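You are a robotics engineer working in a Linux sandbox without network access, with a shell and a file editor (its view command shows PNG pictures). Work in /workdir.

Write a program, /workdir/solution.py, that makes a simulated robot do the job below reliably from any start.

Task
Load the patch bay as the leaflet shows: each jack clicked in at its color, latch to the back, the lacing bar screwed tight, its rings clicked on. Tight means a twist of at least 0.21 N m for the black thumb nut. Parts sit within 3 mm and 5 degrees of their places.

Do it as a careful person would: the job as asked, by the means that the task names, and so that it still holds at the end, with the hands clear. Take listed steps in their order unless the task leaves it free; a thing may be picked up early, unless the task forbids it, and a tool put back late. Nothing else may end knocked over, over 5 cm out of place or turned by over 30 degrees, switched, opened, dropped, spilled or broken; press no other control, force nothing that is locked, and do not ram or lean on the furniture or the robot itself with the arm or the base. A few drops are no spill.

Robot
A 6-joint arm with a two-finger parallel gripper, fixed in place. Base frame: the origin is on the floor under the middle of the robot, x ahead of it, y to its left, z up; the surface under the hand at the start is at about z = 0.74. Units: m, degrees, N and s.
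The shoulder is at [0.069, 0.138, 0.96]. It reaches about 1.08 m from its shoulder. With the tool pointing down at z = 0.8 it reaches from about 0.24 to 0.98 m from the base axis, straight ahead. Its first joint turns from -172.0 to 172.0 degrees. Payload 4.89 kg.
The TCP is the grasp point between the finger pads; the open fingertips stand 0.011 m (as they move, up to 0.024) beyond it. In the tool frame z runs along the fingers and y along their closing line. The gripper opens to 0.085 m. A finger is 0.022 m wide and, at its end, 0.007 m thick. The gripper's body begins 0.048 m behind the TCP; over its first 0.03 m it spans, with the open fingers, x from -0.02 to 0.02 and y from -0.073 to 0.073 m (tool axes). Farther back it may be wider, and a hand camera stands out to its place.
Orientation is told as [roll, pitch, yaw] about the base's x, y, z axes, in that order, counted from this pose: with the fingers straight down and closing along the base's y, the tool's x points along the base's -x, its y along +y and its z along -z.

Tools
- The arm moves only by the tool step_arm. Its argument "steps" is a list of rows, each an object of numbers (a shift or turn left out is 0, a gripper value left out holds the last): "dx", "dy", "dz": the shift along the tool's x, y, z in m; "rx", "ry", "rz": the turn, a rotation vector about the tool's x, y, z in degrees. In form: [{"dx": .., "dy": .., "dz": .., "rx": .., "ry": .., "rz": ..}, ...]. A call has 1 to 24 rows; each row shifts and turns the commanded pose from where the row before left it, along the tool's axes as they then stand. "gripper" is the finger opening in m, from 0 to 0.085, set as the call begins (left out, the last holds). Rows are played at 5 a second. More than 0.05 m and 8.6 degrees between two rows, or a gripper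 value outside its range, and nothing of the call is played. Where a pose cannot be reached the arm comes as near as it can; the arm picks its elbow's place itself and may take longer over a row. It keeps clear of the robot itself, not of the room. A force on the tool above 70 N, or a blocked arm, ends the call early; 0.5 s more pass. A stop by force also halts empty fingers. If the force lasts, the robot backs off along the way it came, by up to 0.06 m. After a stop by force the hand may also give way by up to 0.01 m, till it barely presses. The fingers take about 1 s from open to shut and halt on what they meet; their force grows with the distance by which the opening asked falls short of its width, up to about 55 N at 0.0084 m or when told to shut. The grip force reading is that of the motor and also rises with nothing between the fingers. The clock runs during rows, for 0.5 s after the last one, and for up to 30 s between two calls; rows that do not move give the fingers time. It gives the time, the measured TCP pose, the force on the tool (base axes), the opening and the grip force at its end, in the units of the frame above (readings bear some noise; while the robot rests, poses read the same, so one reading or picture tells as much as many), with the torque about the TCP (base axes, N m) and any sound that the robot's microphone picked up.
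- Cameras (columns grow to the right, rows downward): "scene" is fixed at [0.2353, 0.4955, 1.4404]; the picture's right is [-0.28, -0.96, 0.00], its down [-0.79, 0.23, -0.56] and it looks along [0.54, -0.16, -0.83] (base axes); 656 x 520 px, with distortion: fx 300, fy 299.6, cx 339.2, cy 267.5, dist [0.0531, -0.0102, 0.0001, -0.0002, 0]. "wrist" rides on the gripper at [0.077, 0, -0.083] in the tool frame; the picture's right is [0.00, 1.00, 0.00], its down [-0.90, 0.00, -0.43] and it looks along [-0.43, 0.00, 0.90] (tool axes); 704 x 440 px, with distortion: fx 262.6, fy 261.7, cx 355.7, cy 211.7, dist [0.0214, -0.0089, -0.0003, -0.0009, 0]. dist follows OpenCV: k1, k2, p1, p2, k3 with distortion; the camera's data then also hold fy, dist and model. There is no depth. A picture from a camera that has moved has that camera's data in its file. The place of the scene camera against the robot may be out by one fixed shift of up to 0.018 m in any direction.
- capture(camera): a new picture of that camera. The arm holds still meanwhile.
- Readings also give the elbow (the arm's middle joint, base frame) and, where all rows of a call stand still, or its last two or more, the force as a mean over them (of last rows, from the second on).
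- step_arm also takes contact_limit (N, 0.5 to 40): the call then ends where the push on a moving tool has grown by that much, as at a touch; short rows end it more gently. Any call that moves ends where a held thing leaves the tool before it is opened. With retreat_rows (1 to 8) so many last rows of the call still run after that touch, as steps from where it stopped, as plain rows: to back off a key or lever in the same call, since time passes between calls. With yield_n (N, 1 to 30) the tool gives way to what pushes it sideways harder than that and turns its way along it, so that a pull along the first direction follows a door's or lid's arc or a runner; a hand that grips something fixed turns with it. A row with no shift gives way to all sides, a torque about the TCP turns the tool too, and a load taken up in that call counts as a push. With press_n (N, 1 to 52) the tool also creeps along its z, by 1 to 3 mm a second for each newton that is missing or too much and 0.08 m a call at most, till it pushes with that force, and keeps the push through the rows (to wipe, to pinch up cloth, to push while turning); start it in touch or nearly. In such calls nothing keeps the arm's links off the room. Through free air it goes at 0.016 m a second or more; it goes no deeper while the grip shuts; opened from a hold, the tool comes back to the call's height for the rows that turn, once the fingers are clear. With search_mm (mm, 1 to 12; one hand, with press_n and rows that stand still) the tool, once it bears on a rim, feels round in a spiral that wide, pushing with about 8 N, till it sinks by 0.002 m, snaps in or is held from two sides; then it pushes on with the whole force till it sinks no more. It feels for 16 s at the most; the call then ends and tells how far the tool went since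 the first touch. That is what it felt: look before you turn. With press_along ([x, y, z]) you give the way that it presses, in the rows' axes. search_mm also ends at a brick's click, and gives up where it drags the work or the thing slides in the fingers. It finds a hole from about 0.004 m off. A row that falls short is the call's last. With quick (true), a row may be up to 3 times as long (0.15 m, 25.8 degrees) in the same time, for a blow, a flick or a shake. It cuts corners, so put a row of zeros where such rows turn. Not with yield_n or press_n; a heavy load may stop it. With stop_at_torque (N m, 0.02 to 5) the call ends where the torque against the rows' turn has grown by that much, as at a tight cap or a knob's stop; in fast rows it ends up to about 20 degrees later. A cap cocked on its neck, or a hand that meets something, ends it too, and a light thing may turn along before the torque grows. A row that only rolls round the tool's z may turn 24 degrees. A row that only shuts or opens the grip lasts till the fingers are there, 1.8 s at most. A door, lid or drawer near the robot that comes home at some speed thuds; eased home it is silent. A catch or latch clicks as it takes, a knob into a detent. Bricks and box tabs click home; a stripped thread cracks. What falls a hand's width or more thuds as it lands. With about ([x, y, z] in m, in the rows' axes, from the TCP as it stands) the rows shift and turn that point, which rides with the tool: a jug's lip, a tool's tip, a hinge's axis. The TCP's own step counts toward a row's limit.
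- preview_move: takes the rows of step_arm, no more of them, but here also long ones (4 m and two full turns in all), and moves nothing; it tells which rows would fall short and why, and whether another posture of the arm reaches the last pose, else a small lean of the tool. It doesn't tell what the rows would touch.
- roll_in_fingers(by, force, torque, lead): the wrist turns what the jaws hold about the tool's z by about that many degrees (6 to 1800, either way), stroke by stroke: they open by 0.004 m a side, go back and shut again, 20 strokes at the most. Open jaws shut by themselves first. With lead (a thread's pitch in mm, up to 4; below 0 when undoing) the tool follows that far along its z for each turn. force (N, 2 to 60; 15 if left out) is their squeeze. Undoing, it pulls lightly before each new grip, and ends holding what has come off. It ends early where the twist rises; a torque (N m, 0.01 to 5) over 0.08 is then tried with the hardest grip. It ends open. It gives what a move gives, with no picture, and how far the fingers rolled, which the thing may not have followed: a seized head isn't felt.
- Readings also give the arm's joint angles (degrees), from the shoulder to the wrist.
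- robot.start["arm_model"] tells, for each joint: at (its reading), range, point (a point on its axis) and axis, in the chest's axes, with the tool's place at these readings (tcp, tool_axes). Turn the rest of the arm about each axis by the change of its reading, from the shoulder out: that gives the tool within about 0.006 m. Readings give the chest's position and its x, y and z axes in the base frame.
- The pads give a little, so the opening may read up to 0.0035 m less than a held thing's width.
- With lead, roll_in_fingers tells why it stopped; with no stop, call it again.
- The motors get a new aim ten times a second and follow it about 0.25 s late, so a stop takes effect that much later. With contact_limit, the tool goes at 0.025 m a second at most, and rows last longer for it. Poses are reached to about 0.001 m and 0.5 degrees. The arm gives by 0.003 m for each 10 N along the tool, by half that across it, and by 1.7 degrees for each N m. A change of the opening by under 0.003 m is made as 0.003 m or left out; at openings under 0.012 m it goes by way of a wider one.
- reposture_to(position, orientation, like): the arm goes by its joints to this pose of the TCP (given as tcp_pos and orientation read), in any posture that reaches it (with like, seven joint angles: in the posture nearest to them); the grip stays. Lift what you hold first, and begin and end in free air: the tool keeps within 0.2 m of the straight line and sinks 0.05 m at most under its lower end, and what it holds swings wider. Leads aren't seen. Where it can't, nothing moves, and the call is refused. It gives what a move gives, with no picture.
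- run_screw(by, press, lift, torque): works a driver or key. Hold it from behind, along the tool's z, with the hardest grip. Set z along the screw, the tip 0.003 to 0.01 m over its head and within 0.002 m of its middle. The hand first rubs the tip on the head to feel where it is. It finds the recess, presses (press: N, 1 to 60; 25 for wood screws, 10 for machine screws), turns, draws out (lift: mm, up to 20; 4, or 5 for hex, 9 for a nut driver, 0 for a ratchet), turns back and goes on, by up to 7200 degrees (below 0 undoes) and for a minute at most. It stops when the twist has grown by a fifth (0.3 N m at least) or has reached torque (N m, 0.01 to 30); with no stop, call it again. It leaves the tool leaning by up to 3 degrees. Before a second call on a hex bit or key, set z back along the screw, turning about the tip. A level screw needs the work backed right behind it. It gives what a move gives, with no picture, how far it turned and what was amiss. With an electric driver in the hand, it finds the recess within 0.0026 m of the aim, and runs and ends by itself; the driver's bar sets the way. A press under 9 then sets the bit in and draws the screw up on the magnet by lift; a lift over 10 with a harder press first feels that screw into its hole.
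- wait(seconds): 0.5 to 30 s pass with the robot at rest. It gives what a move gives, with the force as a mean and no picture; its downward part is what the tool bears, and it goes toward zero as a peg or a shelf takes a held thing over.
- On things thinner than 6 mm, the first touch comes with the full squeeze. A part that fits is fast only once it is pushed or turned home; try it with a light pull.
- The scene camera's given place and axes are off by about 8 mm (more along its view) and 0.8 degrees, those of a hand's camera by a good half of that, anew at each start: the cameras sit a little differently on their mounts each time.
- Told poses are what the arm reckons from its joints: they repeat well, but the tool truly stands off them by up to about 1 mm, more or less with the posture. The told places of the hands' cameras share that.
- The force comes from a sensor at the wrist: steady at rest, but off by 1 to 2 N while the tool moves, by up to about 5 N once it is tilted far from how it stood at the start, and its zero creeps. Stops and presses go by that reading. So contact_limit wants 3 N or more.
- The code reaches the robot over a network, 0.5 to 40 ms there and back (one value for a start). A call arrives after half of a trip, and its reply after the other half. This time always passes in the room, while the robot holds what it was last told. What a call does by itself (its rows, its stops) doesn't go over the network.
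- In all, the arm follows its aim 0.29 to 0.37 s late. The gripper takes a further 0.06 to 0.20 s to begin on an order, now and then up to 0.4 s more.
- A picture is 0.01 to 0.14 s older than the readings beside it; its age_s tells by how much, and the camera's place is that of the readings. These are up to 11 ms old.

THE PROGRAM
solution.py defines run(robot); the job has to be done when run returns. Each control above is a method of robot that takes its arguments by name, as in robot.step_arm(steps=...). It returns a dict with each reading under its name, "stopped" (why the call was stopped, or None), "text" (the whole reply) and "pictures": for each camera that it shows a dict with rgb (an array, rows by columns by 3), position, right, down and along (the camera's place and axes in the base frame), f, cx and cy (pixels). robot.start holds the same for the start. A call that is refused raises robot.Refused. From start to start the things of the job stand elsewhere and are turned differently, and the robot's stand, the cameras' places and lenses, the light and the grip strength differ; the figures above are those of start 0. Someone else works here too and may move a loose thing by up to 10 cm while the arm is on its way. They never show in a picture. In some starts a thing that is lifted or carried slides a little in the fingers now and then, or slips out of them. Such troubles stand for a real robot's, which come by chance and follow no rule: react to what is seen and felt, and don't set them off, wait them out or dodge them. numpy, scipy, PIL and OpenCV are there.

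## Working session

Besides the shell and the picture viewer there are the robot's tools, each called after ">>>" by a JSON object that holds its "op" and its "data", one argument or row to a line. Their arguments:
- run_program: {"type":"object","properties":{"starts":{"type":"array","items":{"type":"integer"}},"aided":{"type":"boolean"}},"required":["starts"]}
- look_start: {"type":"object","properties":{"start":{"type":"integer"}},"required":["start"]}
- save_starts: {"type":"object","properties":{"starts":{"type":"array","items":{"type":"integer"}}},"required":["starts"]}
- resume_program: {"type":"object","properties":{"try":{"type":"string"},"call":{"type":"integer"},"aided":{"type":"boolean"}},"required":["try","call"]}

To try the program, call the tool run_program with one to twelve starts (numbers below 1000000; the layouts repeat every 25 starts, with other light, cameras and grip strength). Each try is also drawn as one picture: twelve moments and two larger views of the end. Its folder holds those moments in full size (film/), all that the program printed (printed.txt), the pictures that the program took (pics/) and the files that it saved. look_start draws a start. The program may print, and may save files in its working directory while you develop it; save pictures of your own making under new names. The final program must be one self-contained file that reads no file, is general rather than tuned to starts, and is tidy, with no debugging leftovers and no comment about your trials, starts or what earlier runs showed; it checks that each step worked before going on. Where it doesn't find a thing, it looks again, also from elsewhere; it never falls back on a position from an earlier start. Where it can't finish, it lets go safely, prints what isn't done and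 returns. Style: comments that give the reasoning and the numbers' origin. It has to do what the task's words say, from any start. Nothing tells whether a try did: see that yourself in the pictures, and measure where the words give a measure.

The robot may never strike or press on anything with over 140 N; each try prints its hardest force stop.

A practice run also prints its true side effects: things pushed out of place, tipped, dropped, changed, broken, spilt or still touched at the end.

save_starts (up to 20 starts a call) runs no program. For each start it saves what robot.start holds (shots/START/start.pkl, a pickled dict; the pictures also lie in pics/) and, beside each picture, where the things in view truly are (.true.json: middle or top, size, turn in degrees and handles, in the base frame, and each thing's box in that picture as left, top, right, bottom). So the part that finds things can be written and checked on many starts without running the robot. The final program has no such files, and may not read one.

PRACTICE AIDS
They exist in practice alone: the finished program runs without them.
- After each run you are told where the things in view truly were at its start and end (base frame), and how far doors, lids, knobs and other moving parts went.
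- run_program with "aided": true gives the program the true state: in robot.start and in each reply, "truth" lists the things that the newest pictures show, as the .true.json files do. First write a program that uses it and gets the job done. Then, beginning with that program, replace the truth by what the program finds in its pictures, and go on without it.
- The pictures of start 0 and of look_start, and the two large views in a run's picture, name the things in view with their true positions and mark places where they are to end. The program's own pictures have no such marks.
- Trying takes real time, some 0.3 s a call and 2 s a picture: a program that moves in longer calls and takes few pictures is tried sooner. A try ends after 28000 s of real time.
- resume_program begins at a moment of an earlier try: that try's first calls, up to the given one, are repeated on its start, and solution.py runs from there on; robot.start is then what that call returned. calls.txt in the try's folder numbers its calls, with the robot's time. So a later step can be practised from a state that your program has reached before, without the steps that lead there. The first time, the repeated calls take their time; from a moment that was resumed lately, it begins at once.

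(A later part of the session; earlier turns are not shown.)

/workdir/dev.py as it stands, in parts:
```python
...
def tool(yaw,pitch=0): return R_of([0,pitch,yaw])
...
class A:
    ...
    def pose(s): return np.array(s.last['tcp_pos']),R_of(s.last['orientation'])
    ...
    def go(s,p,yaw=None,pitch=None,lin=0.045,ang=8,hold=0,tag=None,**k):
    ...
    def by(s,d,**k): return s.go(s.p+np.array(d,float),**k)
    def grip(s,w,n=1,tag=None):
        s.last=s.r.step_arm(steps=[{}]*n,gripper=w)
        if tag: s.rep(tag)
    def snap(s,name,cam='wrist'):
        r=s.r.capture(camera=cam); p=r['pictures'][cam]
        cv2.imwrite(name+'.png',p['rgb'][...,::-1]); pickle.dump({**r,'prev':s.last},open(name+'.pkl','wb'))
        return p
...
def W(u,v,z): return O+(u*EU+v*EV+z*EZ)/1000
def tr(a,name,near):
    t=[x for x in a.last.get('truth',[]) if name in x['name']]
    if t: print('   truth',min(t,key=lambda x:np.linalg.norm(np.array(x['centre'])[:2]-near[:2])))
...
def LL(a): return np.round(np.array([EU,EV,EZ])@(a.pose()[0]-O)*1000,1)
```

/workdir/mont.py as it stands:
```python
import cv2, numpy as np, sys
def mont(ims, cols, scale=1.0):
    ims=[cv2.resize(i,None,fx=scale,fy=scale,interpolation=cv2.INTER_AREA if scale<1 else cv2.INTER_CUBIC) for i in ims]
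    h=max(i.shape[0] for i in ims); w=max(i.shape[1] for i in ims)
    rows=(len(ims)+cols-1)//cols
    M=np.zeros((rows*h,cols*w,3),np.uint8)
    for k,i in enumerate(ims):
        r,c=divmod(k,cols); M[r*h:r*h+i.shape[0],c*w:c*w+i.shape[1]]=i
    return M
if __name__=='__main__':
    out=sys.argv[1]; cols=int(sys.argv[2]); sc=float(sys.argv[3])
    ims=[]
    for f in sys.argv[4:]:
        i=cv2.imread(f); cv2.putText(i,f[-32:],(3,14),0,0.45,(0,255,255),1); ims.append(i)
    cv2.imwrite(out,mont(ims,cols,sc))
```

View /workdir/v/a.png

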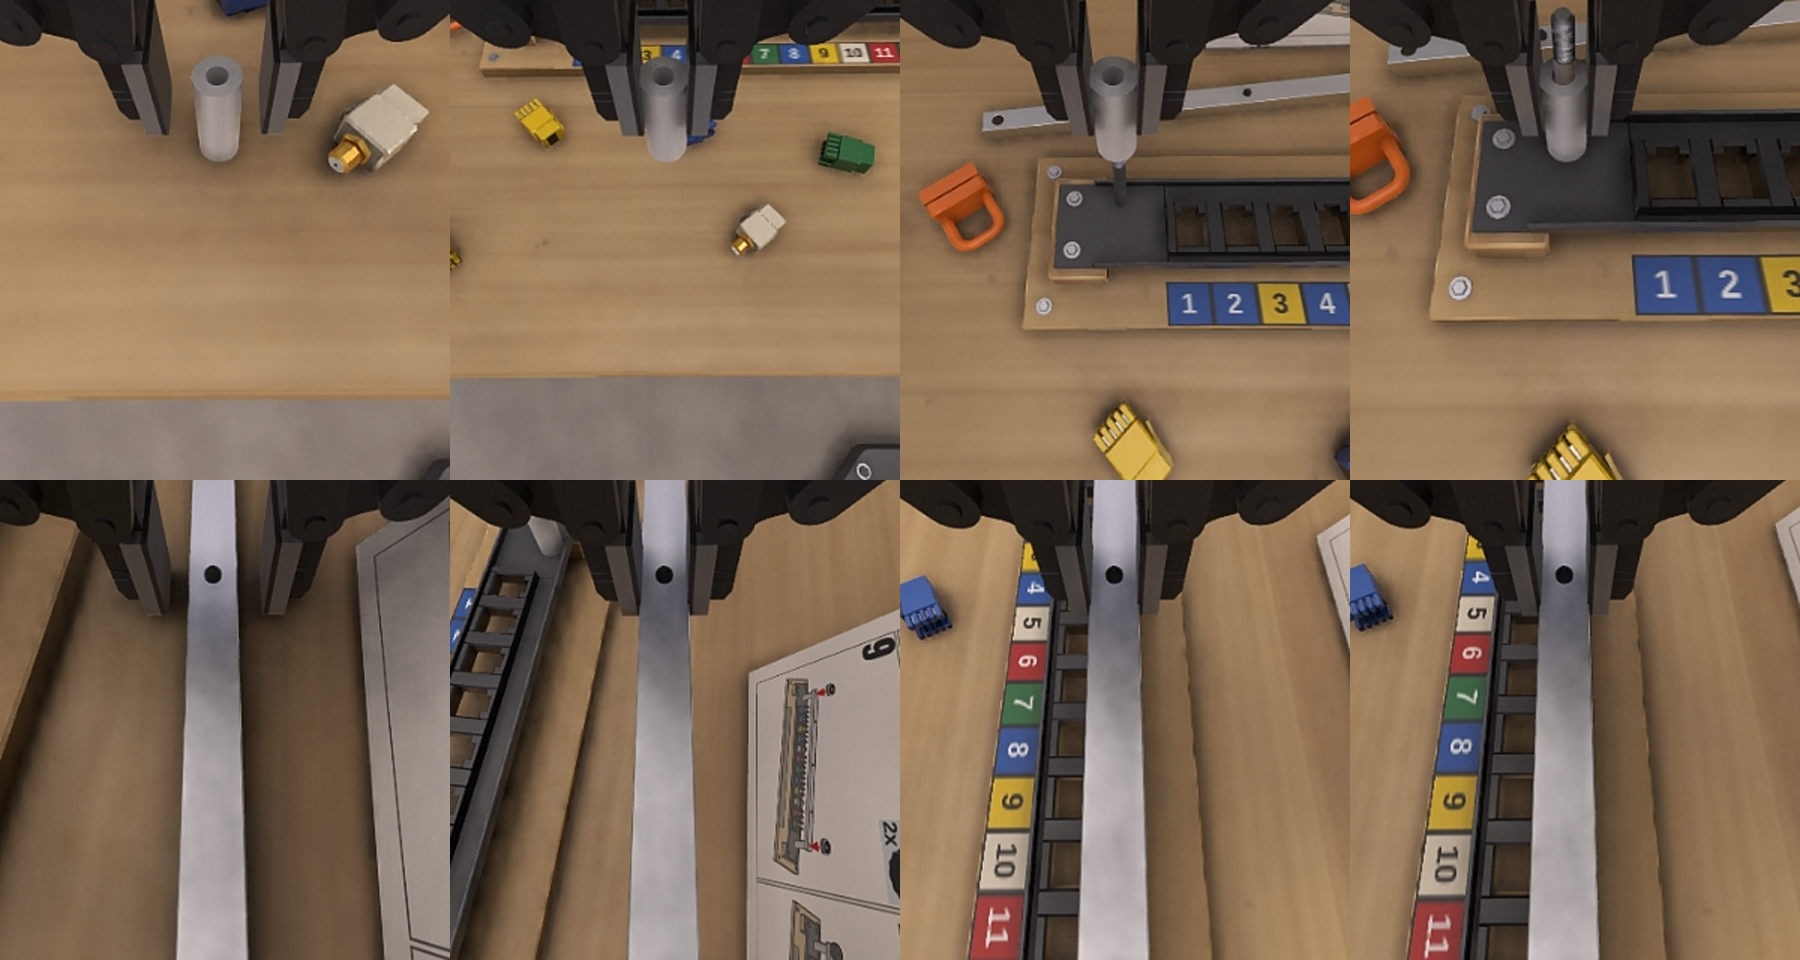

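>>> {"op": "resume_program", "data": {
  "try": "012_start0",
  "call": 59,
  "aided": true
}}

```text
start 0: the program ran to its end; ended at 112 s after 35 calls; force stops 0; side effects: none; picture: runs/013_start0/film.png
truly, at the start (base frame, m): lacing bar middle [0.747, 0.482, 0.748], turned -83.0 degrees; bar spacer middle [0.465, 0.464, 0.761], turned -88.0 degrees; bar spacer middle [0.68, -0.062, 0.761], turned -142.0 degrees; blue network jack middle [0.474, 0.229, 0.748], turned -103.0 degrees; blue network jack middle [0.546, 0.727, 0.748], turned 66.0 degrees; yellow network jack middle [0.452, 0.622, 0.748], turned 46.0 degrees; blue network jack middle [0.544, 0.449, 0.748], turned 119.0 degrees; cream coax coupler middle [0.465, 0.41, 0.748], turned -43.0 degrees; red network jack middle [0.421, 0.205, 0.748], turned -114.0 degrees; green network jack middle [0.523, 0.337, 0.748], turned -105.0 degrees; blue network jack middle [0.38, 0.665, 0.748], turned -179.0 degrees; yellow network jack middle [0.55, 0.562, 0.748], turned -134.0 degrees; cream coax coupler middle [0.468, 0.685, 0.748], turned 59.0 degrees; red network jack middle [0.456, 0.123, 0.748], turned 114.0 degrees; green network jack middle [0.53, 0.194, 0.748], turned -106.0 degrees; black thumb nut middle [0.655, 0.72, 0.749], turned -120.0 degrees
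truly, at the end (base frame, m): lacing bar middle [0.663, 0.4, 0.822], turned -90.0 degrees; bar spacer middle [0.662, 0.568, 0.793], turned -88.0 degrees; bar spacer middle [0.662, 0.232, 0.793], turned -142.0 degrees; blue network jack middle [0.474, 0.229, 0.748], turned -103.0 degrees; blue network jack middle [0.546, 0.727, 0.748], turned 66.0 degrees; yellow network jack middle [0.452, 0.622, 0.748], turned 46.0 degrees; blue network jack middle [0.544, 0.449, 0.748], turned 119.0 degrees; cream coax coupler middle [0.465, 0.41, 0.748], turned -43.0 degrees; red network jack middle [0.421, 0.205, 0.748], turned -114.0 degrees; green network jack middle [0.523, 0.337, 0.748], turned -105.0 degrees; blue network jack middle [0.38, 0.665, 0.748], turned -179.0 degrees; yellow network jack middle [0.55, 0.562, 0.748], turned -134.0 degrees; cream coax coupler middle [0.468, 0.685, 0.748], turned 59.0 degrees; red network jack middle [0.456, 0.123, 0.748], turned 114.0 degrees; green network jack middle [0.53, 0.194, 0.748], turned -106.0 degrees; black thumb nut middle [0.655, 0.72, 0.749], turned -120.0 degrees
], 'size': [0.028, 0.028, 0.018], 'yaw': -120.0, 'tilt': 0, 'foot_top_z': [0.74, 0.757]}
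time: 93.6
tcp_pos: [0.6621, 0.2326, 0.86]
orientation: [-0.1, 0.0, 90.2]
force: [1.1, -0.1, 0.4]
mean force: [0.85, -0.08, 0.43]
torque: [0.01, 0.12, 0.01]
width: 0.0
grasp_force: 44.0
joint angles: [9.1, 29.8, 0.0, 95.5, 125.5, 90.0, -81.0]
elbow: [0.2678, 0.04, 1.329]
chest position: [0.0, -0.0002, 0.96]
chest axes: [[1.0, 0.0, 0.0], [0.0, 1.0, 0.0], [0.0, 0.0, 1.0]]
fingers rolled: 0.0
strokes: 0
stopped: the jaws are shut, and hold nothing
[167.8  50.3 120. ]
   truth {'name': 'black thumb nut', 'centre': [0.655, 0.72, 0.749], 'size': [0.028, 0.028, 0.018], 'yaw': -120.0, 'tilt': 0, 'foot_top_z': [0.74, 0.757]}
time: 95.8
tcp_pos: [0.6621, 0.2326, 0.86]
orientation: [-0.1, 0.0, 90.2]
force: [0.6, -0.4, 0.5]
mean force: [0.86, -0.05, 0.43]
torque: [0.06, 0.05, 0.01]
width: 0.0
grasp_force: 44.1
joint angles: [9.1, 29.8, 0.0, 95.5, 125.5, 90.0, -81.0]
elbow: [0.2678, 0.04, 1.329]
chest position: [0.0, -0.0002, 0.96]
chest axes: [[1.0, 0.0, 0.0], [0.0, 1.0, 0.0], [0.0, 0.0, 1.0]]
fingers rolled: 0.0
strokes: 0
stopped: the jaws are shut, and hold nothing
[167.8  50.3 120. ]
   truth {'name': 'black thumb nut', 'centre': [0.655, 0.72, 0.749], 'size': [0.028, 0.028, 0.018], 'yaw': -120.0, 'tilt': 0, 'foot_top_z': [0.74, 0.757]}
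nut [0.65365 0.71985 0.7575 ]
off 102.9 [0.6519, 0.7163, 0.8736] e [-1.8 -3.5 23.6] [-0.1, -4.1, 45.0] F [0.8, -0.3, 0.1] T [0.05, 0.1, 0.01] w 0.0452 0.2  
off 103.8 [0.6517, 0.7153, 0.8669] e [-2.  -4.5 99.4] [0.1, -3.4, 45.0] F [1.2, -0.5, 0.3] T [0.05, 0.15, 0.02] w 0.0452 0.1  
at 103.8 [0.6517, 0.7153, 0.8669] e [0. 0. 0.] [0.1, -3.4, 45.0] F [1.2, -0.5, 0.3] T [0.05, 0.15, 0.02] w 0.0452 0.1  
grip 105.5 [0.6516, 0.7153, 0.8669] e [-0.1  0.   0. ] [0.1, -3.4, 45.0] F [0.9, -0.4, 0.2] T [0.04, 0.11, 0.02] w 0.0 45.0  
off 106.3 [0.6503, 0.7145, 0.8711] e [  -1.4   -0.8 -125.8] [0.1, -3.4, 45.0] F [0.5, -0.6, -0.5] T [0.1, 0.04, -0.02] w 0.0 43.7  
over 109.7 [0.6621, 0.5686, 0.8678] e [ 0.5 -0.   0.2] [0.1, -0.1, 90.2] F [0.8, 0.0, 0.7] T [-0.01, 0.09, 0.0] w 0.0 44.2  
touch 111.6 [0.6618, 0.5685, 0.8597] e [ 0.2 -0.1  0. ] [0.1, -0.1, 90.2] F [0.5, 0.0, 0.8] T [0.02, -0.03, -0.01] w 0.0 43.7 stopped in row 7: the force on the tool changed by as much as was aske 
[-168.1   50.4  119.7]
   truth {'name': 'black thumb nut', 'centre': [0.655, 0.72, 0.749], 'size': [0.028, 0.028, 0.018], 'yaw': -120.0, 'tilt': 0, 'foot_top_z': [0.74, 0.757]}
```

```bash
cd /workdir && head -12 runs/013_start0/printed.txt | cut -c1-220; python3 mont.py v/a.png 2 0.8 runs/013_start0/n0a.png runs/013_start0/n0b.png runs/013_start0/n0c.png runs/013_start0/n0.png; cat runs/013_start0/calls.txt | sed -n 58,72p
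```

```text
down 69.7 [0.6623, 0.401, 0.8392] e [0.4 0.1 0. ] [-0.2, -0.1, 90.1] F [0.7, -0.1, 0.2] T [0.11, 0.04, -0.01] w 0.0148 55.1 stopped in row 8: the force on the tool changed by as much as was aske 
[-0.6 50.7 99.2]
   truth {'name': 'lacing bar', 'centre': [0.663, 0.4, 0.822], 'size': [0.356, 0.015, 0.016], 'yaw': -90.0, 'tilt': 0, 'foot_top_z': [0.814, 0.831]}
nut [0.4629  0.02835 0.7575 ]
at 77.8 [0.4629, 0.0288, 0.7663] e [-0.   0.3 -0.9] [0.1, -0.1, 0.1] F [0.9, 0.0, 0.3] T [0.0, 0.1, -0.02] w 0.0402 0.0  
grip 79.3 [0.4629, 0.0288, 0.7664] e [-0.   0.3 -0.8] [0.1, -0.2, 0.1] F [0.6, 0.0, 0.1] T [0.0, 0.07, -0.02] w 0.0 44.2  
over 85.2 [0.6619, 0.2323, 0.8678] e [-0.  -0.2  0.2] [-0.1, 0.0, 90.2] F [0.4, -0.2, 0.3] T [0.03, 0.04, 0.0] w 0.0 44.1  
touch 87.0 [0.6622, 0.2326, 0.86] e [0.3 0.1 0. ] [-0.1, 0.0, 90.2] F [1.0, -0.2, 1.2] T [0.02, 0.09, 0.0] w 0.0 44.5 stopped in row 7: the force on the tool changed by as much as was aske 
[167.8  50.4 120. ]
   truth {'name': 'black thumb nut', 'centre': [0.655, 0.72, 0.749], 'size': [0.028, 0.028, 0.018], 'yaw': -120.0, 'tilt': 0, 'foot_top_z': [0.74, 0.757]}
time: 89.2
tcp_pos: [0.6621, 0.2326, 0.86]
58 67.7 s step_arm
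59 67.7 s capture
60 69.7 s step_arm
61 71.0 s step_arm
62 72.1 s step_arm
63 72.1 s capture
64 75.4 s step_arm
65 75.4 s capture
66 76.5 s step_arm
67 77.8 s step_arm
68 77.8 s capture
69 79.3 s step_arm
70 80.6 s step_arm
71 80.6 s capture
72 83.9 s step_arm
```

View /workdir/v/a.png

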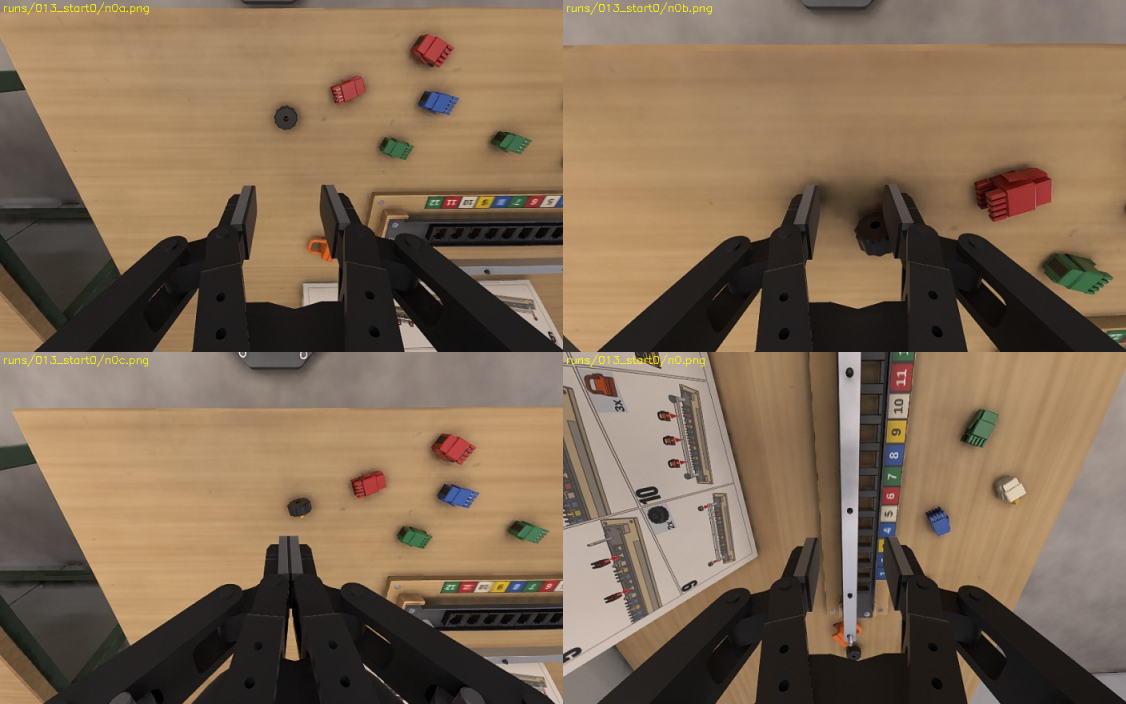

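```bash
cd /workdir && cat > solution.py <<'E'
import sys; sys.path.insert(0,'/workdir')
from dev import *
def run(robot):
    a=A(robot); a.yaw=PA+180; a.pitch=0; a.R=tool(a.yaw,0)
    for k,(x,u) in enumerate([((0.4872,0.0531),167.75)]):
        yw=0
        a.go([x[0],x[1],0.9],yw,0); a.go([x[0],x[1],0.74+0.0235+0.004],hold=1,tag='at'); a.snap(f'n{k}b')
        a.grip(0.0,tag='grip'); a.by([0,0,0.13]); a.snap(f'n{k}c')
        a.go(W(u,50.1,96+27.5+20),90,0,hold=1); a.go(W(u,50.1,96+27.5+4),hold=2,tag='over'); a.snap(f'n{k}d')
        a.by([0,0,-0.016],lin=0.002,contact_limit=3,hold=1,tag='touch'); print(LL(a)); a.snap(f'n{k}e'); tr(a,'nut',a.p)
        for i in range(4):
            a.last=robot.roll_in_fingers(by=1800,force=30,torque=0.3,lead=1.0); print({k:v for k,v in a.last.items() if k not in('text','truth','joint angles','elbow','chest position','chest axes','pictures')}); print(LL(a)); a.snap(f'n{k}f{i}');
            if 'twist' in a.last['text']: break
        a.p,a.R=a.pose(); a.yaw=a.last['orientation'][2]
        a.grip(0.045); a.by([0,0,0.07]); a.snap(f'n{k}g'); a.by([0,0,0.01]); tr(a,'nut',a.p)
E
```

```text
(no output)
```

>>> {"op": "resume_program", "data": {
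  "try": "013_start0",
  "call": 63,
  "aided": true
}}

```text
start 0: the program ran to its end; ended at 119 s after 23 calls; force stops 0; side effects: none; picture: runs/014_start0/film.png
truly, at the start (base frame, m): lacing bar middle [0.747, 0.482, 0.748], turned -83.0 degrees; bar spacer middle [0.465, 0.464, 0.761], turned -88.0 degrees; bar spacer middle [0.68, -0.062, 0.761], turned -142.0 degrees; blue network jack middle [0.474, 0.229, 0.748], turned -103.0 degrees; blue network jack middle [0.546, 0.727, 0.748], turned 66.0 degrees; yellow network jack middle [0.452, 0.622, 0.748], turned 46.0 degrees; blue network jack middle [0.544, 0.449, 0.748], turned 119.0 degrees; cream coax coupler middle [0.465, 0.41, 0.748], turned -43.0 degrees; red network jack middle [0.421, 0.205, 0.748], turned -114.0 degrees; green network jack middle [0.523, 0.337, 0.748], turned -105.0 degrees; blue network jack middle [0.38, 0.665, 0.748], turned -179.0 degrees; yellow network jack middle [0.55, 0.562, 0.748], turned -134.0 degrees; cream coax coupler middle [0.468, 0.685, 0.748], turned 59.0 degrees; red network jack middle [0.456, 0.123, 0.748], turned 114.0 degrees; green network jack middle [0.53, 0.194, 0.748], turned -106.0 degrees; black thumb nut middle [0.655, 0.72, 0.749], turned -120.0 degrees
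truly, at the end (base frame, m): lacing bar middle [0.663, 0.4, 0.822], turned -90.0 degrees; bar spacer middle [0.662, 0.568, 0.793], turned -88.0 degrees; bar spacer middle [0.662, 0.232, 0.793], turned -142.0 degrees; blue network jack middle [0.474, 0.229, 0.748], turned -103.0 degrees; blue network jack middle [0.546, 0.727, 0.748], turned 66.0 degrees; yellow network jack middle [0.452, 0.622, 0.748], turned 46.0 degrees; blue network jack middle [0.544, 0.449, 0.748], turned 119.0 degrees; cream coax coupler middle [0.465, 0.41, 0.748], turned -43.0 degrees; red network jack middle [0.421, 0.205, 0.748], turned -114.0 degrees; green network jack middle [0.523, 0.337, 0.748], turned -105.0 degrees; blue network jack middle [0.38, 0.665, 0.748], turned -179.0 degrees; yellow network jack middle [0.55, 0.562, 0.748], turned -134.0 degrees; cream coax coupler middle [0.468, 0.685, 0.748], turned 59.0 degrees; red network jack middle [0.456, 0.123, 0.748], turned 114.0 degrees; green network jack middle [0.53, 0.194, 0.748], turned -106.0 degrees; black thumb nut middle [0.655, 0.72, 0.749], turned -120.0 degrees
at 76.7 [0.4868, 0.052, 0.7676] e [-0.3 -0.8  0.1] [-0.3, 0.5, 0.1] F [0.6, -0.3, 0.7] T [0.05, 0.06, 0.02] w 0.0402 0.0  
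grip 78.2 [0.4867, 0.052, 0.7677] e [-0.4 -0.8  0.2] [-0.3, 0.4, 0.1] F [0.5, -0.7, 0.8] T [0.1, 0.05, 0.02] w 0.0277 55.1  
over 84.0 [0.6617, 0.2324, 0.8676] e [-0.2 -0.2  0.1] [0.0, 0.0, 89.8] F [0.8, -0.4, -0.3] T [0.09, 0.12, 0.0] w 0.0277 54.5  
touch 85.4 [0.6619, 0.232, 0.8628] e [ 0.  -0.6  0. ] [0.0, 0.0, 89.8] F [0.6, -1.3, -0.7] T [-0.03, 0.07, 0.0] w 0.0277 54.8 stopped in row 4: the force on the tool changed by as much as was aske 
[168.4  50.1 122.8]
   truth {'name': 'black thumb nut', 'centre': [0.655, 0.72, 0.749], 'size': [0.028, 0.028, 0.018], 'yaw': -120.0, 'tilt': 0, 'foot_top_z': [0.74, 0.757]}
{'stopped': 'the grip shut on nothing', 'time': 108.7, 'tcp_pos': [0.6621, 0.2323, 0.8605], 'orientation': [0.0, -0.2, 39.7], 'force': [0.2, 0.3, -0.4], 'mean force': [0.53, 0.13, -0.33], 'torque': [-0.03, 0.0, 0.0], 'width': 0.0, 'grasp_force': 30.1, 'heard': 'thud', 'fingers rolled': 230.0, 'strokes': 2}
[168.1  50.3 120.5]
{'stopped': 'the jaws are shut, and hold nothing', 'time': 110.9, 'tcp_pos': [0.6621, 0.2323, 0.8605], 'orientation': [0.0, -0.2, 39.7], 'force': [0.5, 0.2, -0.2], 'mean force': [0.54, 0.13, -0.3], 'torque': [-0.04, 0.04, -0.01], 'width': 0.0, 'grasp_force': 30.0, 'fingers rolled': 0.0, 'strokes': 0}
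[168.1  50.3 120.5]
{'stopped': 'the jaws are shut, and hold nothing', 'time': 113.1, 'tcp_pos': [0.6621, 0.2323, 0.8605], 'orientation': [0.0, -0.2, 39.7], 'force': [0.6, 0.2, -0.3], 'mean force': [0.54, 0.16, -0.3], 'torque': [-0.03, 0.06, 0.0], 'width': 0.0, 'grasp_force': 30.5, 'fingers rolled': 0.0, 'strokes': 0}
[168.1  50.3 120.5]
{'stopped': 'the jaws are shut, and hold nothing', 'time': 115.3, 'tcp_pos': [0.6621, 0.2323, 0.8605], 'orientation': [0.0, -0.2, 39.7], 'force': [0.5, 0.3, -0.2], 'mean force': [0.58, 0.15, -0.31], 'torque': [-0.03, 0.03, -0.01], 'width': 0.0, 'grasp_force': 30.4, 'fingers rolled': 0.0, 'strokes': 0}
[168.1  50.3 120.5]
   truth {'name': 'black thumb nut', 'centre': [0.655, 0.72, 0.749], 'size': [0.028, 0.028, 0.018], 'yaw': -120.0, 'tilt': 0, 'foot_top_z': [0.74, 0.757]}
```

```bash
cd /workdir && cat runs/014_start0/printed.txt | cut -c1-500
```

```text
at 76.7 [0.4868, 0.052, 0.7676] e [-0.3 -0.8  0.1] [-0.3, 0.5, 0.1] F [0.6, -0.3, 0.7] T [0.05, 0.06, 0.02] w 0.0402 0.0  
grip 78.2 [0.4867, 0.052, 0.7677] e [-0.4 -0.8  0.2] [-0.3, 0.4, 0.1] F [0.5, -0.7, 0.8] T [0.1, 0.05, 0.02] w 0.0277 55.1  
over 84.0 [0.6617, 0.2324, 0.8676] e [-0.2 -0.2  0.1] [0.0, 0.0, 89.8] F [0.8, -0.4, -0.3] T [0.09, 0.12, 0.0] w 0.0277 54.5  
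touch 85.4 [0.6619, 0.232, 0.8628] e [ 0.  -0.6  0. ] [0.0, 0.0, 89.8] F [0.6, -1.3, -0.7] T [-0.03, 0.07, 0.0] w 0.0277 54.8 stopped in row 4: the force on the tool changed by as much as was aske 
[168.4  50.1 122.8]
   truth {'name': 'black thumb nut', 'centre': [0.655, 0.72, 0.749], 'size': [0.028, 0.028, 0.018], 'yaw': -120.0, 'tilt': 0, 'foot_top_z': [0.74, 0.757]}
{'stopped': 'the grip shut on nothing', 'time': 108.7, 'tcp_pos': [0.6621, 0.2323, 0.8605], 'orientation': [0.0, -0.2, 39.7], 'force': [0.2, 0.3, -0.4], 'mean force': [0.53, 0.13, -0.33], 'torque': [-0.03, 0.0, 0.0], 'width': 0.0, 'grasp_force': 30.1, 'heard': 'thud', 'fingers rolled': 230.0, 'strokes': 2}
[168.1  50.3 120.5]
{'stopped': 'the jaws are shut, and hold nothing', 'time': 110.9, 'tcp_pos': [0.6621, 0.2323, 0.8605], 'orientation': [0.0, -0.2, 39.7], 'force': [0.5, 0.2, -0.2], 'mean force': [0.54, 0.13, -0.3], 'torque': [-0.04, 0.04, -0.01], 'width': 0.0, 'grasp_force': 30.0, 'fingers rolled': 0.0, 'strokes': 0}
[168.1  50.3 120.5]
{'stopped': 'the jaws are shut, and hold nothing', 'time': 113.1, 'tcp_pos': [0.6621, 0.2323, 0.8605], 'orientation': [0.0, -0.2, 39.7], 'force': [0.6, 0.2, -0.3], 'mean force': [0.54, 0.16, -0.3], 'torque': [-0.03, 0.06, 0.0], 'width': 0.0, 'grasp_force': 30.5, 'fingers rolled': 0.0, 'strokes': 0}
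[168.1  50.3 120.5]
{'stopped': 'the jaws are shut, and hold nothing', 'time': 115.3, 'tcp_pos': [0.6621, 0.2323, 0.8605], 'orientation': [0.0, -0.2, 39.7], 'force': [0.5, 0.3, -0.2], 'mean force': [0.58, 0.15, -0.31], 'torque': [-0.03, 0.03, -0.01], 'width': 0.0, 'grasp_force': 30.4, 'fingers rolled': 0.0, 'strokes': 0}
[168.1  50.3 120.5]
   truth {'name': 'black thumb nut', 'centre': [0.655, 0.72, 0.749], 'size': [0.028, 0.028, 0.018], 'yaw': -120.0, 'tilt': 0, 'foot_top_z': [0.74, 0.757]}
```

```bash
cd /workdir && python3 - <<'E'
import cv2
from mont import mont
ims=[cv2.rotate(cv2.imread('runs/'+n+'.png'),cv2.ROTATE_180)[120:300,260:440] for n in ['014_start0/n0b','014_start0/n0c','014_start0/n0d','014_start0/n0e','014_start0/n0f0','011_start0/s0f','011_start0/s0g','014_start0/n0g']]
cv2.imwrite('v/a.png',mont(ims,4,2.5))
E
sed -n 64,80p runs/014_start0/calls.txt
```

```text
64 75.2 s step_arm
65 76.7 s step_arm
66 76.7 s capture
67 78.2 s step_arm
68 79.5 s step_arm
69 79.5 s capture
70 82.8 s step_arm
71 84.0 s step_arm
72 84.0 s capture
73 85.4 s step_arm
74 85.4 s capture
75 108.7 s roll_in_fingers
76 108.7 s capture
77 110.9 s roll_in_fingers
78 110.9 s capture
79 113.1 s roll_in_fingers
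80 113.1 s capture
```

View /workdir/v/a.png

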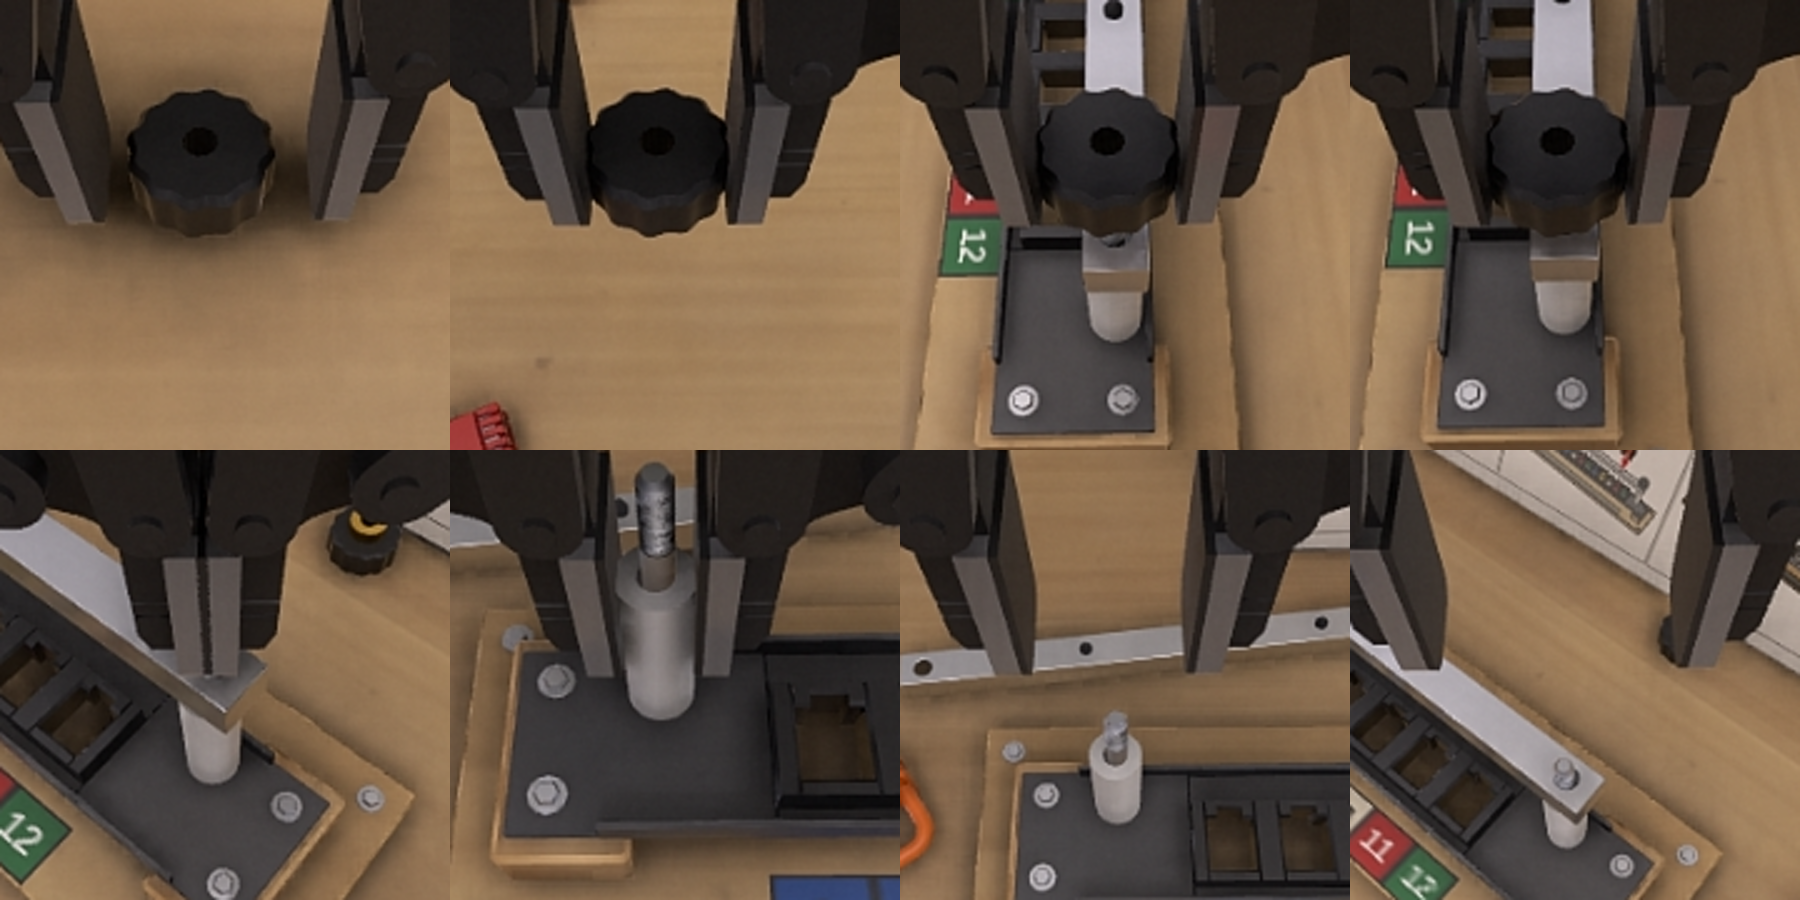

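```bash
cd /workdir && cat >> dev.py <<'E'
def short(r): return {k:v for k,v in r.items() if k not in('text','truth','joint angles','elbow','chest position','chest axes','pictures','tcp_pos','grasp_force','mean force')}
E
cat > solution.py <<'E'
import sys; sys.path.insert(0,'/workdir')
from dev import *
def run(robot):
    a=A(robot); a.yaw=90; a.pitch=0; a.R=tool(a.yaw,0)
    def S(tag,r): a.last=r; print(tag,LL(a),short(r))
    a.by([0,0,0.005]); a.go(a.p,180,0,hold=1)
    for u,v in [(167.75,50.1),(167,50.1),(166.3,50.1),(168.5,50.1),(169.2,50.1),(167.75,49.3),(167.75,48.6),(167.75,50.9),(167.75,51.6),(167.75,50.1)]:
        a.go(W(u,v,127),hold=1); a.go(W(u,v,125),hold=1); l=LL(a); a.by([0,0,-0.008],lin=0.001,contact_limit=4,hold=1); print(l,LL(a),a.last['force']); 
        if (u,v)!=(167.75,50.1) or 'x' not in dir(): a.by([0,0,0.006]); x=1
    S('search',robot.step_arm(steps=[{}]*3,press_n=8,search_mm=2))
    for i in range(4):
        S('turn',robot.step_arm(steps=[{'rz':15}]*5,press_n=6))
    S('pull',robot.step_arm(steps=[{'dz':-0.001}]*3+[{}]*2))
    S('pull',robot.step_arm(steps=[{'dz':-0.001}]*2+[{}]*2))
    S('pull',robot.step_arm(steps=[{'dz':-0.001}]*2+[{}]*2))
E
```

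```text
(no output)
```

>>> {"op": "resume_program", "data": {
  "try": "014_start0",
  "call": 74
}}

```text
start 0: the program ran to its end; ended at 165 s after 49 calls; force stops 0; side effects: pp nut1 is still touched; picture: runs/015_start0/film.png
truly, at the start (base frame, m): lacing bar middle [0.747, 0.482, 0.748], turned -83.0 degrees; bar spacer middle [0.465, 0.464, 0.761], turned -88.0 degrees; bar spacer middle [0.68, -0.062, 0.761], turned -142.0 degrees; blue network jack middle [0.474, 0.229, 0.748], turned -103.0 degrees; blue network jack middle [0.546, 0.727, 0.748], turned 66.0 degrees; yellow network jack middle [0.452, 0.622, 0.748], turned 46.0 degrees; blue network jack middle [0.544, 0.449, 0.748], turned 119.0 degrees; cream coax coupler middle [0.465, 0.41, 0.748], turned -43.0 degrees; red network jack middle [0.421, 0.205, 0.748], turned -114.0 degrees; green network jack middle [0.523, 0.337, 0.748], turned -105.0 degrees; blue network jack middle [0.38, 0.665, 0.748], turned -179.0 degrees; yellow network jack middle [0.55, 0.562, 0.748], turned -134.0 degrees; cream coax coupler middle [0.468, 0.685, 0.748], turned 59.0 degrees; red network jack middle [0.456, 0.123, 0.748], turned 114.0 degrees; green network jack middle [0.53, 0.194, 0.748], turned -106.0 degrees; black thumb nut middle [0.655, 0.72, 0.749], turned -120.0 degrees
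truly, at the end (base frame, m): lacing bar middle [0.663, 0.4, 0.822], turned -90.0 degrees; bar spacer middle [0.662, 0.568, 0.793], turned -88.0 degrees; bar spacer middle [0.662, 0.232, 0.793], turned -142.0 degrees; blue network jack middle [0.474, 0.229, 0.748], turned -103.0 degrees; blue network jack middle [0.546, 0.727, 0.748], turned 66.0 degrees; yellow network jack middle [0.452, 0.622, 0.748], turned 46.0 degrees; blue network jack middle [0.544, 0.449, 0.748], turned 119.0 degrees; cream coax coupler middle [0.465, 0.41, 0.748], turned -43.0 degrees; red network jack middle [0.421, 0.205, 0.748], turned -114.0 degrees; green network jack middle [0.523, 0.337, 0.748], turned -105.0 degrees; blue network jack middle [0.38, 0.665, 0.748], turned -179.0 degrees; yellow network jack middle [0.55, 0.562, 0.748], turned -134.0 degrees; cream coax coupler middle [0.468, 0.685, 0.748], turned 59.0 degrees; red network jack middle [0.456, 0.123, 0.748], turned 114.0 degrees; green network jack middle [0.53, 0.194, 0.748], turned -106.0 degrees; black thumb nut middle [0.655, 0.72, 0.749], turned -120.0 degrees
[167.4  50.5 125.1] [168.1  50.9 119.3] [2.0, -0.1, 0.6]
[166.9  50.3 125.2] [167.6  50.7 122.9] [1.7, -1.2, -0.9]
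[166.4  50.1 125.3] [166.9  50.7 123.6] [2.5, -1.5, 0.2]
[168.7  50.3 125.1] [167.8  50.8 119.7] [0.8, -0.2, -0.2]
[169.   50.5 125.3] [168.8  50.7 123.3] [0.5, 0.7, 0.4]
[167.5  49.3 124.8] [167.6  50.  123.5] [1.4, -1.1, 0.6]
[168.1  48.9 125. ] [168.   49.6 123.9] [2.1, -0.6, 0.3]
[168.1  51.1 125.1] [168.3  50.9 119.9] [0.6, -0.8, -0.2]
[167.4  52.  125.1] [167.9  51.6 123.1] [0.2, -0.7, -0.4]
[167.6  50.6 125.2] [168.1  50.5 120.3] [1.2, -1.0, -0.3]
search [168.   50.9 119.9] {'stopped': None, 'time': 153.9, 'orientation': [0.4, -0.5, 176.3], 'force': [0.7, -6.5, 7.7], 'torque': [-0.01, -0.06, -0.29], 'width': 0.0269, "joints allow a turn about the tool's z of": [340.0, 0.0], 'the tool went since the first touch': [0.0004, 0.0001, -0.0004]}
turn [167.9  50.2 119.5] {'stopped': None, 'time': 155.6, 'orientation': [0.5, 0.0, 102.3], 'force': [-1.8, -8.7, 4.6], 'torque': [0.04, 0.06, 0.03], 'width': 0.0261, "joints allow a turn about the tool's z of": [260.0, -80.0]}
turn [167.9  50.3 119.3] {'stopped': None, 'time': 157.2, 'orientation': [-0.1, 0.6, 27.1], 'force': [-1.3, -5.5, 6.1], 'torque': [-0.05, 0.1, 0.02], 'width': 0.0261, "joints allow a turn about the tool's z of": [190.0, -150.0]}
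turn [168.2  50.4 119. ] {'stopped': None, 'time': 158.9, 'orientation': [-0.4, 0.6, -47.7], 'force': [-2.7, -9.4, 6.7], 'torque': [0.21, 0.03, 0.02], 'width': 0.0261, "joints allow a turn about the tool's z of": [110.0, -230.0]}
turn [168.   50.2 118.7] {'stopped': None, 'time': 160.6, 'orientation': [-0.4, -0.4, -123.1], 'force': [-2.9, -8.8, 6.4], 'torque': [0.03, 0.02, 0.02], 'width': 0.0261, "joints allow a turn about the tool's z of": [40.0, -300.0]}
pull [167.8  50.1 118.7] {'stopped': None, 'time': 162.3, 'orientation': [0.0, -0.6, -123.2], 'force': [-2.3, -7.3, -0.6], 'torque': [-0.26, -0.28, -0.03], 'width': 0.0261, "joints allow a turn about the tool's z of": [40.0, -300.0]}
pull [167.8  50.1 118.7] {'stopped': None, 'time': 163.8, 'orientation': [0.1, -0.7, -123.2], 'force': [-0.9, -7.1, -5.0], 'torque': [-0.27, -0.24, -0.03], 'width': 0.0261, "joints allow a turn about the tool's z of": [40.0, -300.0]}
pull [167.7  50.1 118.8] {'stopped': None, 'time': 165.2, 'orientation': [0.0, -0.8, -123.2], 'force': [0.6, -7.4, -9.0], 'torque': [-0.21, -0.23, -0.01], 'width': 0.0261, "joints allow a turn about the tool's z of": [40.0, -300.0]}
```

```bash
cd /workdir && head -11 runs/015_start0/printed.txt | cut -c1-500
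```

```text
[167.4  50.5 125.1] [168.1  50.9 119.3] [2.0, -0.1, 0.6]
[166.9  50.3 125.2] [167.6  50.7 122.9] [1.7, -1.2, -0.9]
[166.4  50.1 125.3] [166.9  50.7 123.6] [2.5, -1.5, 0.2]
[168.7  50.3 125.1] [167.8  50.8 119.7] [0.8, -0.2, -0.2]
[169.   50.5 125.3] [168.8  50.7 123.3] [0.5, 0.7, 0.4]
[167.5  49.3 124.8] [167.6  50.  123.5] [1.4, -1.1, 0.6]
[168.1  48.9 125. ] [168.   49.6 123.9] [2.1, -0.6, 0.3]
[168.1  51.1 125.1] [168.3  50.9 119.9] [0.6, -0.8, -0.2]
[167.4  52.  125.1] [167.9  51.6 123.1] [0.2, -0.7, -0.4]
[167.6  50.6 125.2] [168.1  50.5 120.3] [1.2, -1.0, -0.3]
search [168.   50.9 119.9] {'stopped': None, 'time': 153.9, 'orientation': [0.4, -0.5, 176.3], 'force': [0.7, -6.5, 7.7], 'torque': [-0.01, -0.06, -0.29], 'width': 0.0269, "joints allow a turn about the tool's z of": [340.0, 0.0], 'the tool went since the first touch': [0.0004, 0.0001, -0.0004]}
```

```bash
cd /workdir && tail -6 runs/015_start0/calls.txt; cat > solution.py <<'E'
import sys; sys.path.insert(0,'/workdir')
from dev import *
def run(robot):
    a=A(robot)
    def S(tag,r): a.last=r; d=short(r); d.pop("joints allow a turn about the tool's z of",0); print(tag,LL(a),list(d.values())); return r
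    S('open',robot.step_arm(steps=[{}],gripper=0.036))
    a.p,a.R=a.pose(); a.yaw=a.last['orientation'][2]; a.pitch=0
    z=118.7
    for k in range(12):
        a.go(W(168,50.2,z),177,0,ang=22,quick=True)
        S('shut',robot.step_arm(steps=[{}],gripper=0.0))
        r=S('turn',robot.step_arm(steps=[{'rz':20,'dz':0.001*20/360}]*15,stop_at_torque=0.1))
        if r['stopped']: break
        z=LL(a)[2]
        a.grip(0.036); a.yaw-=300; a.R=tool(a.yaw,0); a.p=a.p-[0,0,0.001*300/360]
    for k in range(14):
        r=S('tight',robot.step_arm(steps=[{'rz':2}]*2+[{}]*2))
        if abs(r['torque'][2])>0.4: break
    S('open',robot.step_arm(steps=[{}],gripper=0.036))
    S('roll',robot.roll_in_fingers(by=90,force=30,torque=0.3,lead=1.0)); print(a.last['text'])
    a.p,a.R=a.pose(); a.yaw=a.last['orientation'][2]; a.by([0,0,0.06]); a.snap('a')
E
```

```text
118 157.2 s step_arm
119 158.9 s step_arm
120 160.6 s step_arm
121 162.3 s step_arm
122 163.8 s step_arm
123 165.2 s step_arm
```

>>> {"op": "resume_program", "data": {
  "try": "015_start0",
  "call": 121
}}

```text
start 0: the program ran to its end; ended at 263 s after 40 calls; force stops 0; side effects: none; picture: runs/016_start0/film.png
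truly, at the start (base frame, m): lacing bar middle [0.747, 0.482, 0.748], turned -83.0 degrees; bar spacer middle [0.465, 0.464, 0.761], turned -88.0 degrees; bar spacer middle [0.68, -0.062, 0.761], turned -142.0 degrees; blue network jack middle [0.474, 0.229, 0.748], turned -103.0 degrees; blue network jack middle [0.546, 0.727, 0.748], turned 66.0 degrees; yellow network jack middle [0.452, 0.622, 0.748], turned 46.0 degrees; blue network jack middle [0.544, 0.449, 0.748], turned 119.0 degrees; cream coax coupler middle [0.465, 0.41, 0.748], turned -43.0 degrees; red network jack middle [0.421, 0.205, 0.748], turned -114.0 degrees; green network jack middle [0.523, 0.337, 0.748], turned -105.0 degrees; blue network jack middle [0.38, 0.665, 0.748], turned -179.0 degrees; yellow network jack middle [0.55, 0.562, 0.748], turned -134.0 degrees; cream coax coupler middle [0.468, 0.685, 0.748], turned 59.0 degrees; red network jack middle [0.456, 0.123, 0.748], turned 114.0 degrees; green network jack middle [0.53, 0.194, 0.748], turned -106.0 degrees; black thumb nut middle [0.655, 0.72, 0.749], turned -120.0 degrees
truly, at the end (base frame, m): lacing bar middle [0.663, 0.4, 0.822], turned -90.0 degrees; bar spacer middle [0.662, 0.568, 0.793], turned -88.0 degrees; bar spacer middle [0.662, 0.232, 0.793], turned -142.0 degrees; blue network jack middle [0.474, 0.229, 0.748], turned -103.0 degrees; blue network jack middle [0.546, 0.727, 0.748], turned 66.0 degrees; yellow network jack middle [0.452, 0.622, 0.748], turned 46.0 degrees; blue network jack middle [0.544, 0.449, 0.748], turned 119.0 degrees; cream coax coupler middle [0.465, 0.41, 0.748], turned -43.0 degrees; red network jack middle [0.421, 0.205, 0.748], turned -114.0 degrees; green network jack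 middle [0.523, 0.337, 0.748], turned -105.0 degrees; blue network jack middle [0.38, 0.665, 0.748], turned -179.0 degrees; yellow network jack middle [0.55, 0.562, 0.748], turned -134.0 degrees; cream coax coupler middle [0.468, 0.685, 0.748], turned 59.0 degrees; red network jack middle [0.456, 0.123, 0.748], turned 114.0 degrees; green network jack middle [0.53, 0.194, 0.748], turned -106.0 degrees; black thumb nut middle [0.655, 0.72, 0.749], turned -120.0 degrees
 [None, 205.5, [0.0, 0.3, -122.8], [-0.4, 0.0, 3.1], [-0.11, -0.27, 0.01], 0.0277]
shut [168.2  50.5 114. ] [None, 212.0, [-0.4, -0.5, 177.2], [1.3, -1.5, 0.2], [0.09, 0.13, 0.0], 0.0277]
turn [168.2  50.1 113. ] [None, 217.3, [0.0, 0.6, -122.8], [-0.8, -0.1, 0.4], [-0.13, -0.3, 0.01], 0.0277]
shut [168.1  50.5 112.5] [None, 223.5, [-0.4, -0.2, 177.2], [0.6, -0.7, 0.0], [0.01, 0.02, 0.0], 0.0261]
turn [168.2  50.  111.8] [None, 228.4, [-0.2, 0.4, -122.8], [0.1, -0.3, 2.4], [-0.05, -0.13, 0.03], 0.0261]
shut [168.3  50.1 110.9] [None, 234.4, [-0.5, -0.6, 177.2], [0.0, -0.8, 0.5], [0.01, 0.06, -0.01], 0.0277]
turn [168.2  50.1 110.7] ['stopped in row 4: the torque grew by the amount asked; the commanded pose is now the measured one', 235.8, [-0.1, -0.6, 131.5], [0.4, -0.3, 0.7], [-0.03, 0.13, -0.17], 0.0277, 'the torque grew by the amount asked; the commanded pose is now the measured one']
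tight [168.2  50.1 110.7] [None, 237.2, [-0.1, -0.6, 129.3], [-0.1, -1.3, 1.4], [0.21, 0.31, 0.1], 0.0277]
tight [168.2  50.1 110.6] [None, 238.7, [0.0, -0.6, 125.2], [-0.9, -1.7, 1.3], [0.3, 0.11, 0.11], 0.0277]
tight [168.2  50.1 110.6] [None, 240.2, [0.0, -0.6, 121.2], [2.1, -0.1, -0.2], [0.22, 0.09, 0.17], 0.0277]
tight [168.2  50.1 110.6] [None, 241.7, [0.0, -0.5, 117.3], [-0.1, -1.3, 1.3], [0.05, 0.04, 0.23], 0.0277]
tight [168.2  50.1 110.5] [None, 243.2, [0.0, -0.6, 113.5], [-0.1, -0.5, 1.2], [-0.21, 0.02, 0.25], 0.0277]
tight [168.2  50.1 110.5] [None, 244.7, [0.0, -0.6, 109.5], [-0.2, -1.0, 1.3], [0.03, -0.06, 0.28], 0.0277]
tight [168.2  50.1 110.5] [None, 246.1, [0.0, -0.5, 105.6], [-0.1, -0.4, -0.1], [0.16, -0.2, 0.25], 0.0277]
tight [168.2  50.1 110.5] [None, 247.6, [0.0, -0.5, 101.8], [2.4, -0.1, 0.2], [-0.08, 0.24, 0.41], 0.0277]
open [168.2  50.1 110.5] [None, 248.7, [0.0, -0.5, 100.7], [0.7, -0.8, -0.5], [0.11, 0.06, 0.01], 0.0359]
roll [168.2  50.3 110.1] ['the twist at the wrist rose to the torque asked for', 261.9, [0.1, -0.5, 100.3], [1.3, -0.6, 0.3], [0.05, 0.15, -0.02], 0.0413, 0.0, 2]
time: 261.9
tcp_pos: [0.6621, 0.2322, 0.8501]
orientation: [0.1, -0.5, 100.3]
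force: [1.3, -0.6, 0.3]
mean force: [1.22, -0.44, 0.05]
torque: [0.05, 0.15, -0.02]
width: 0.0413
grasp_force: 0.0
joint angles: [8.9, 30.6, 0.0, 96.0, 126.5, 89.5, -91.4]
elbow: [0.273, 0.04, 1.3261]
chest position: [0.0, -0.0002, 0.96]
chest axes: [[1.0, 0.0, 0.0], [0.0, 1.0, 0.0], [0.0, 0.0, 1.0]]
fingers rolled: 0.0
strokes: 2
stopped: the twist at the wrist rose to the torque asked for
```

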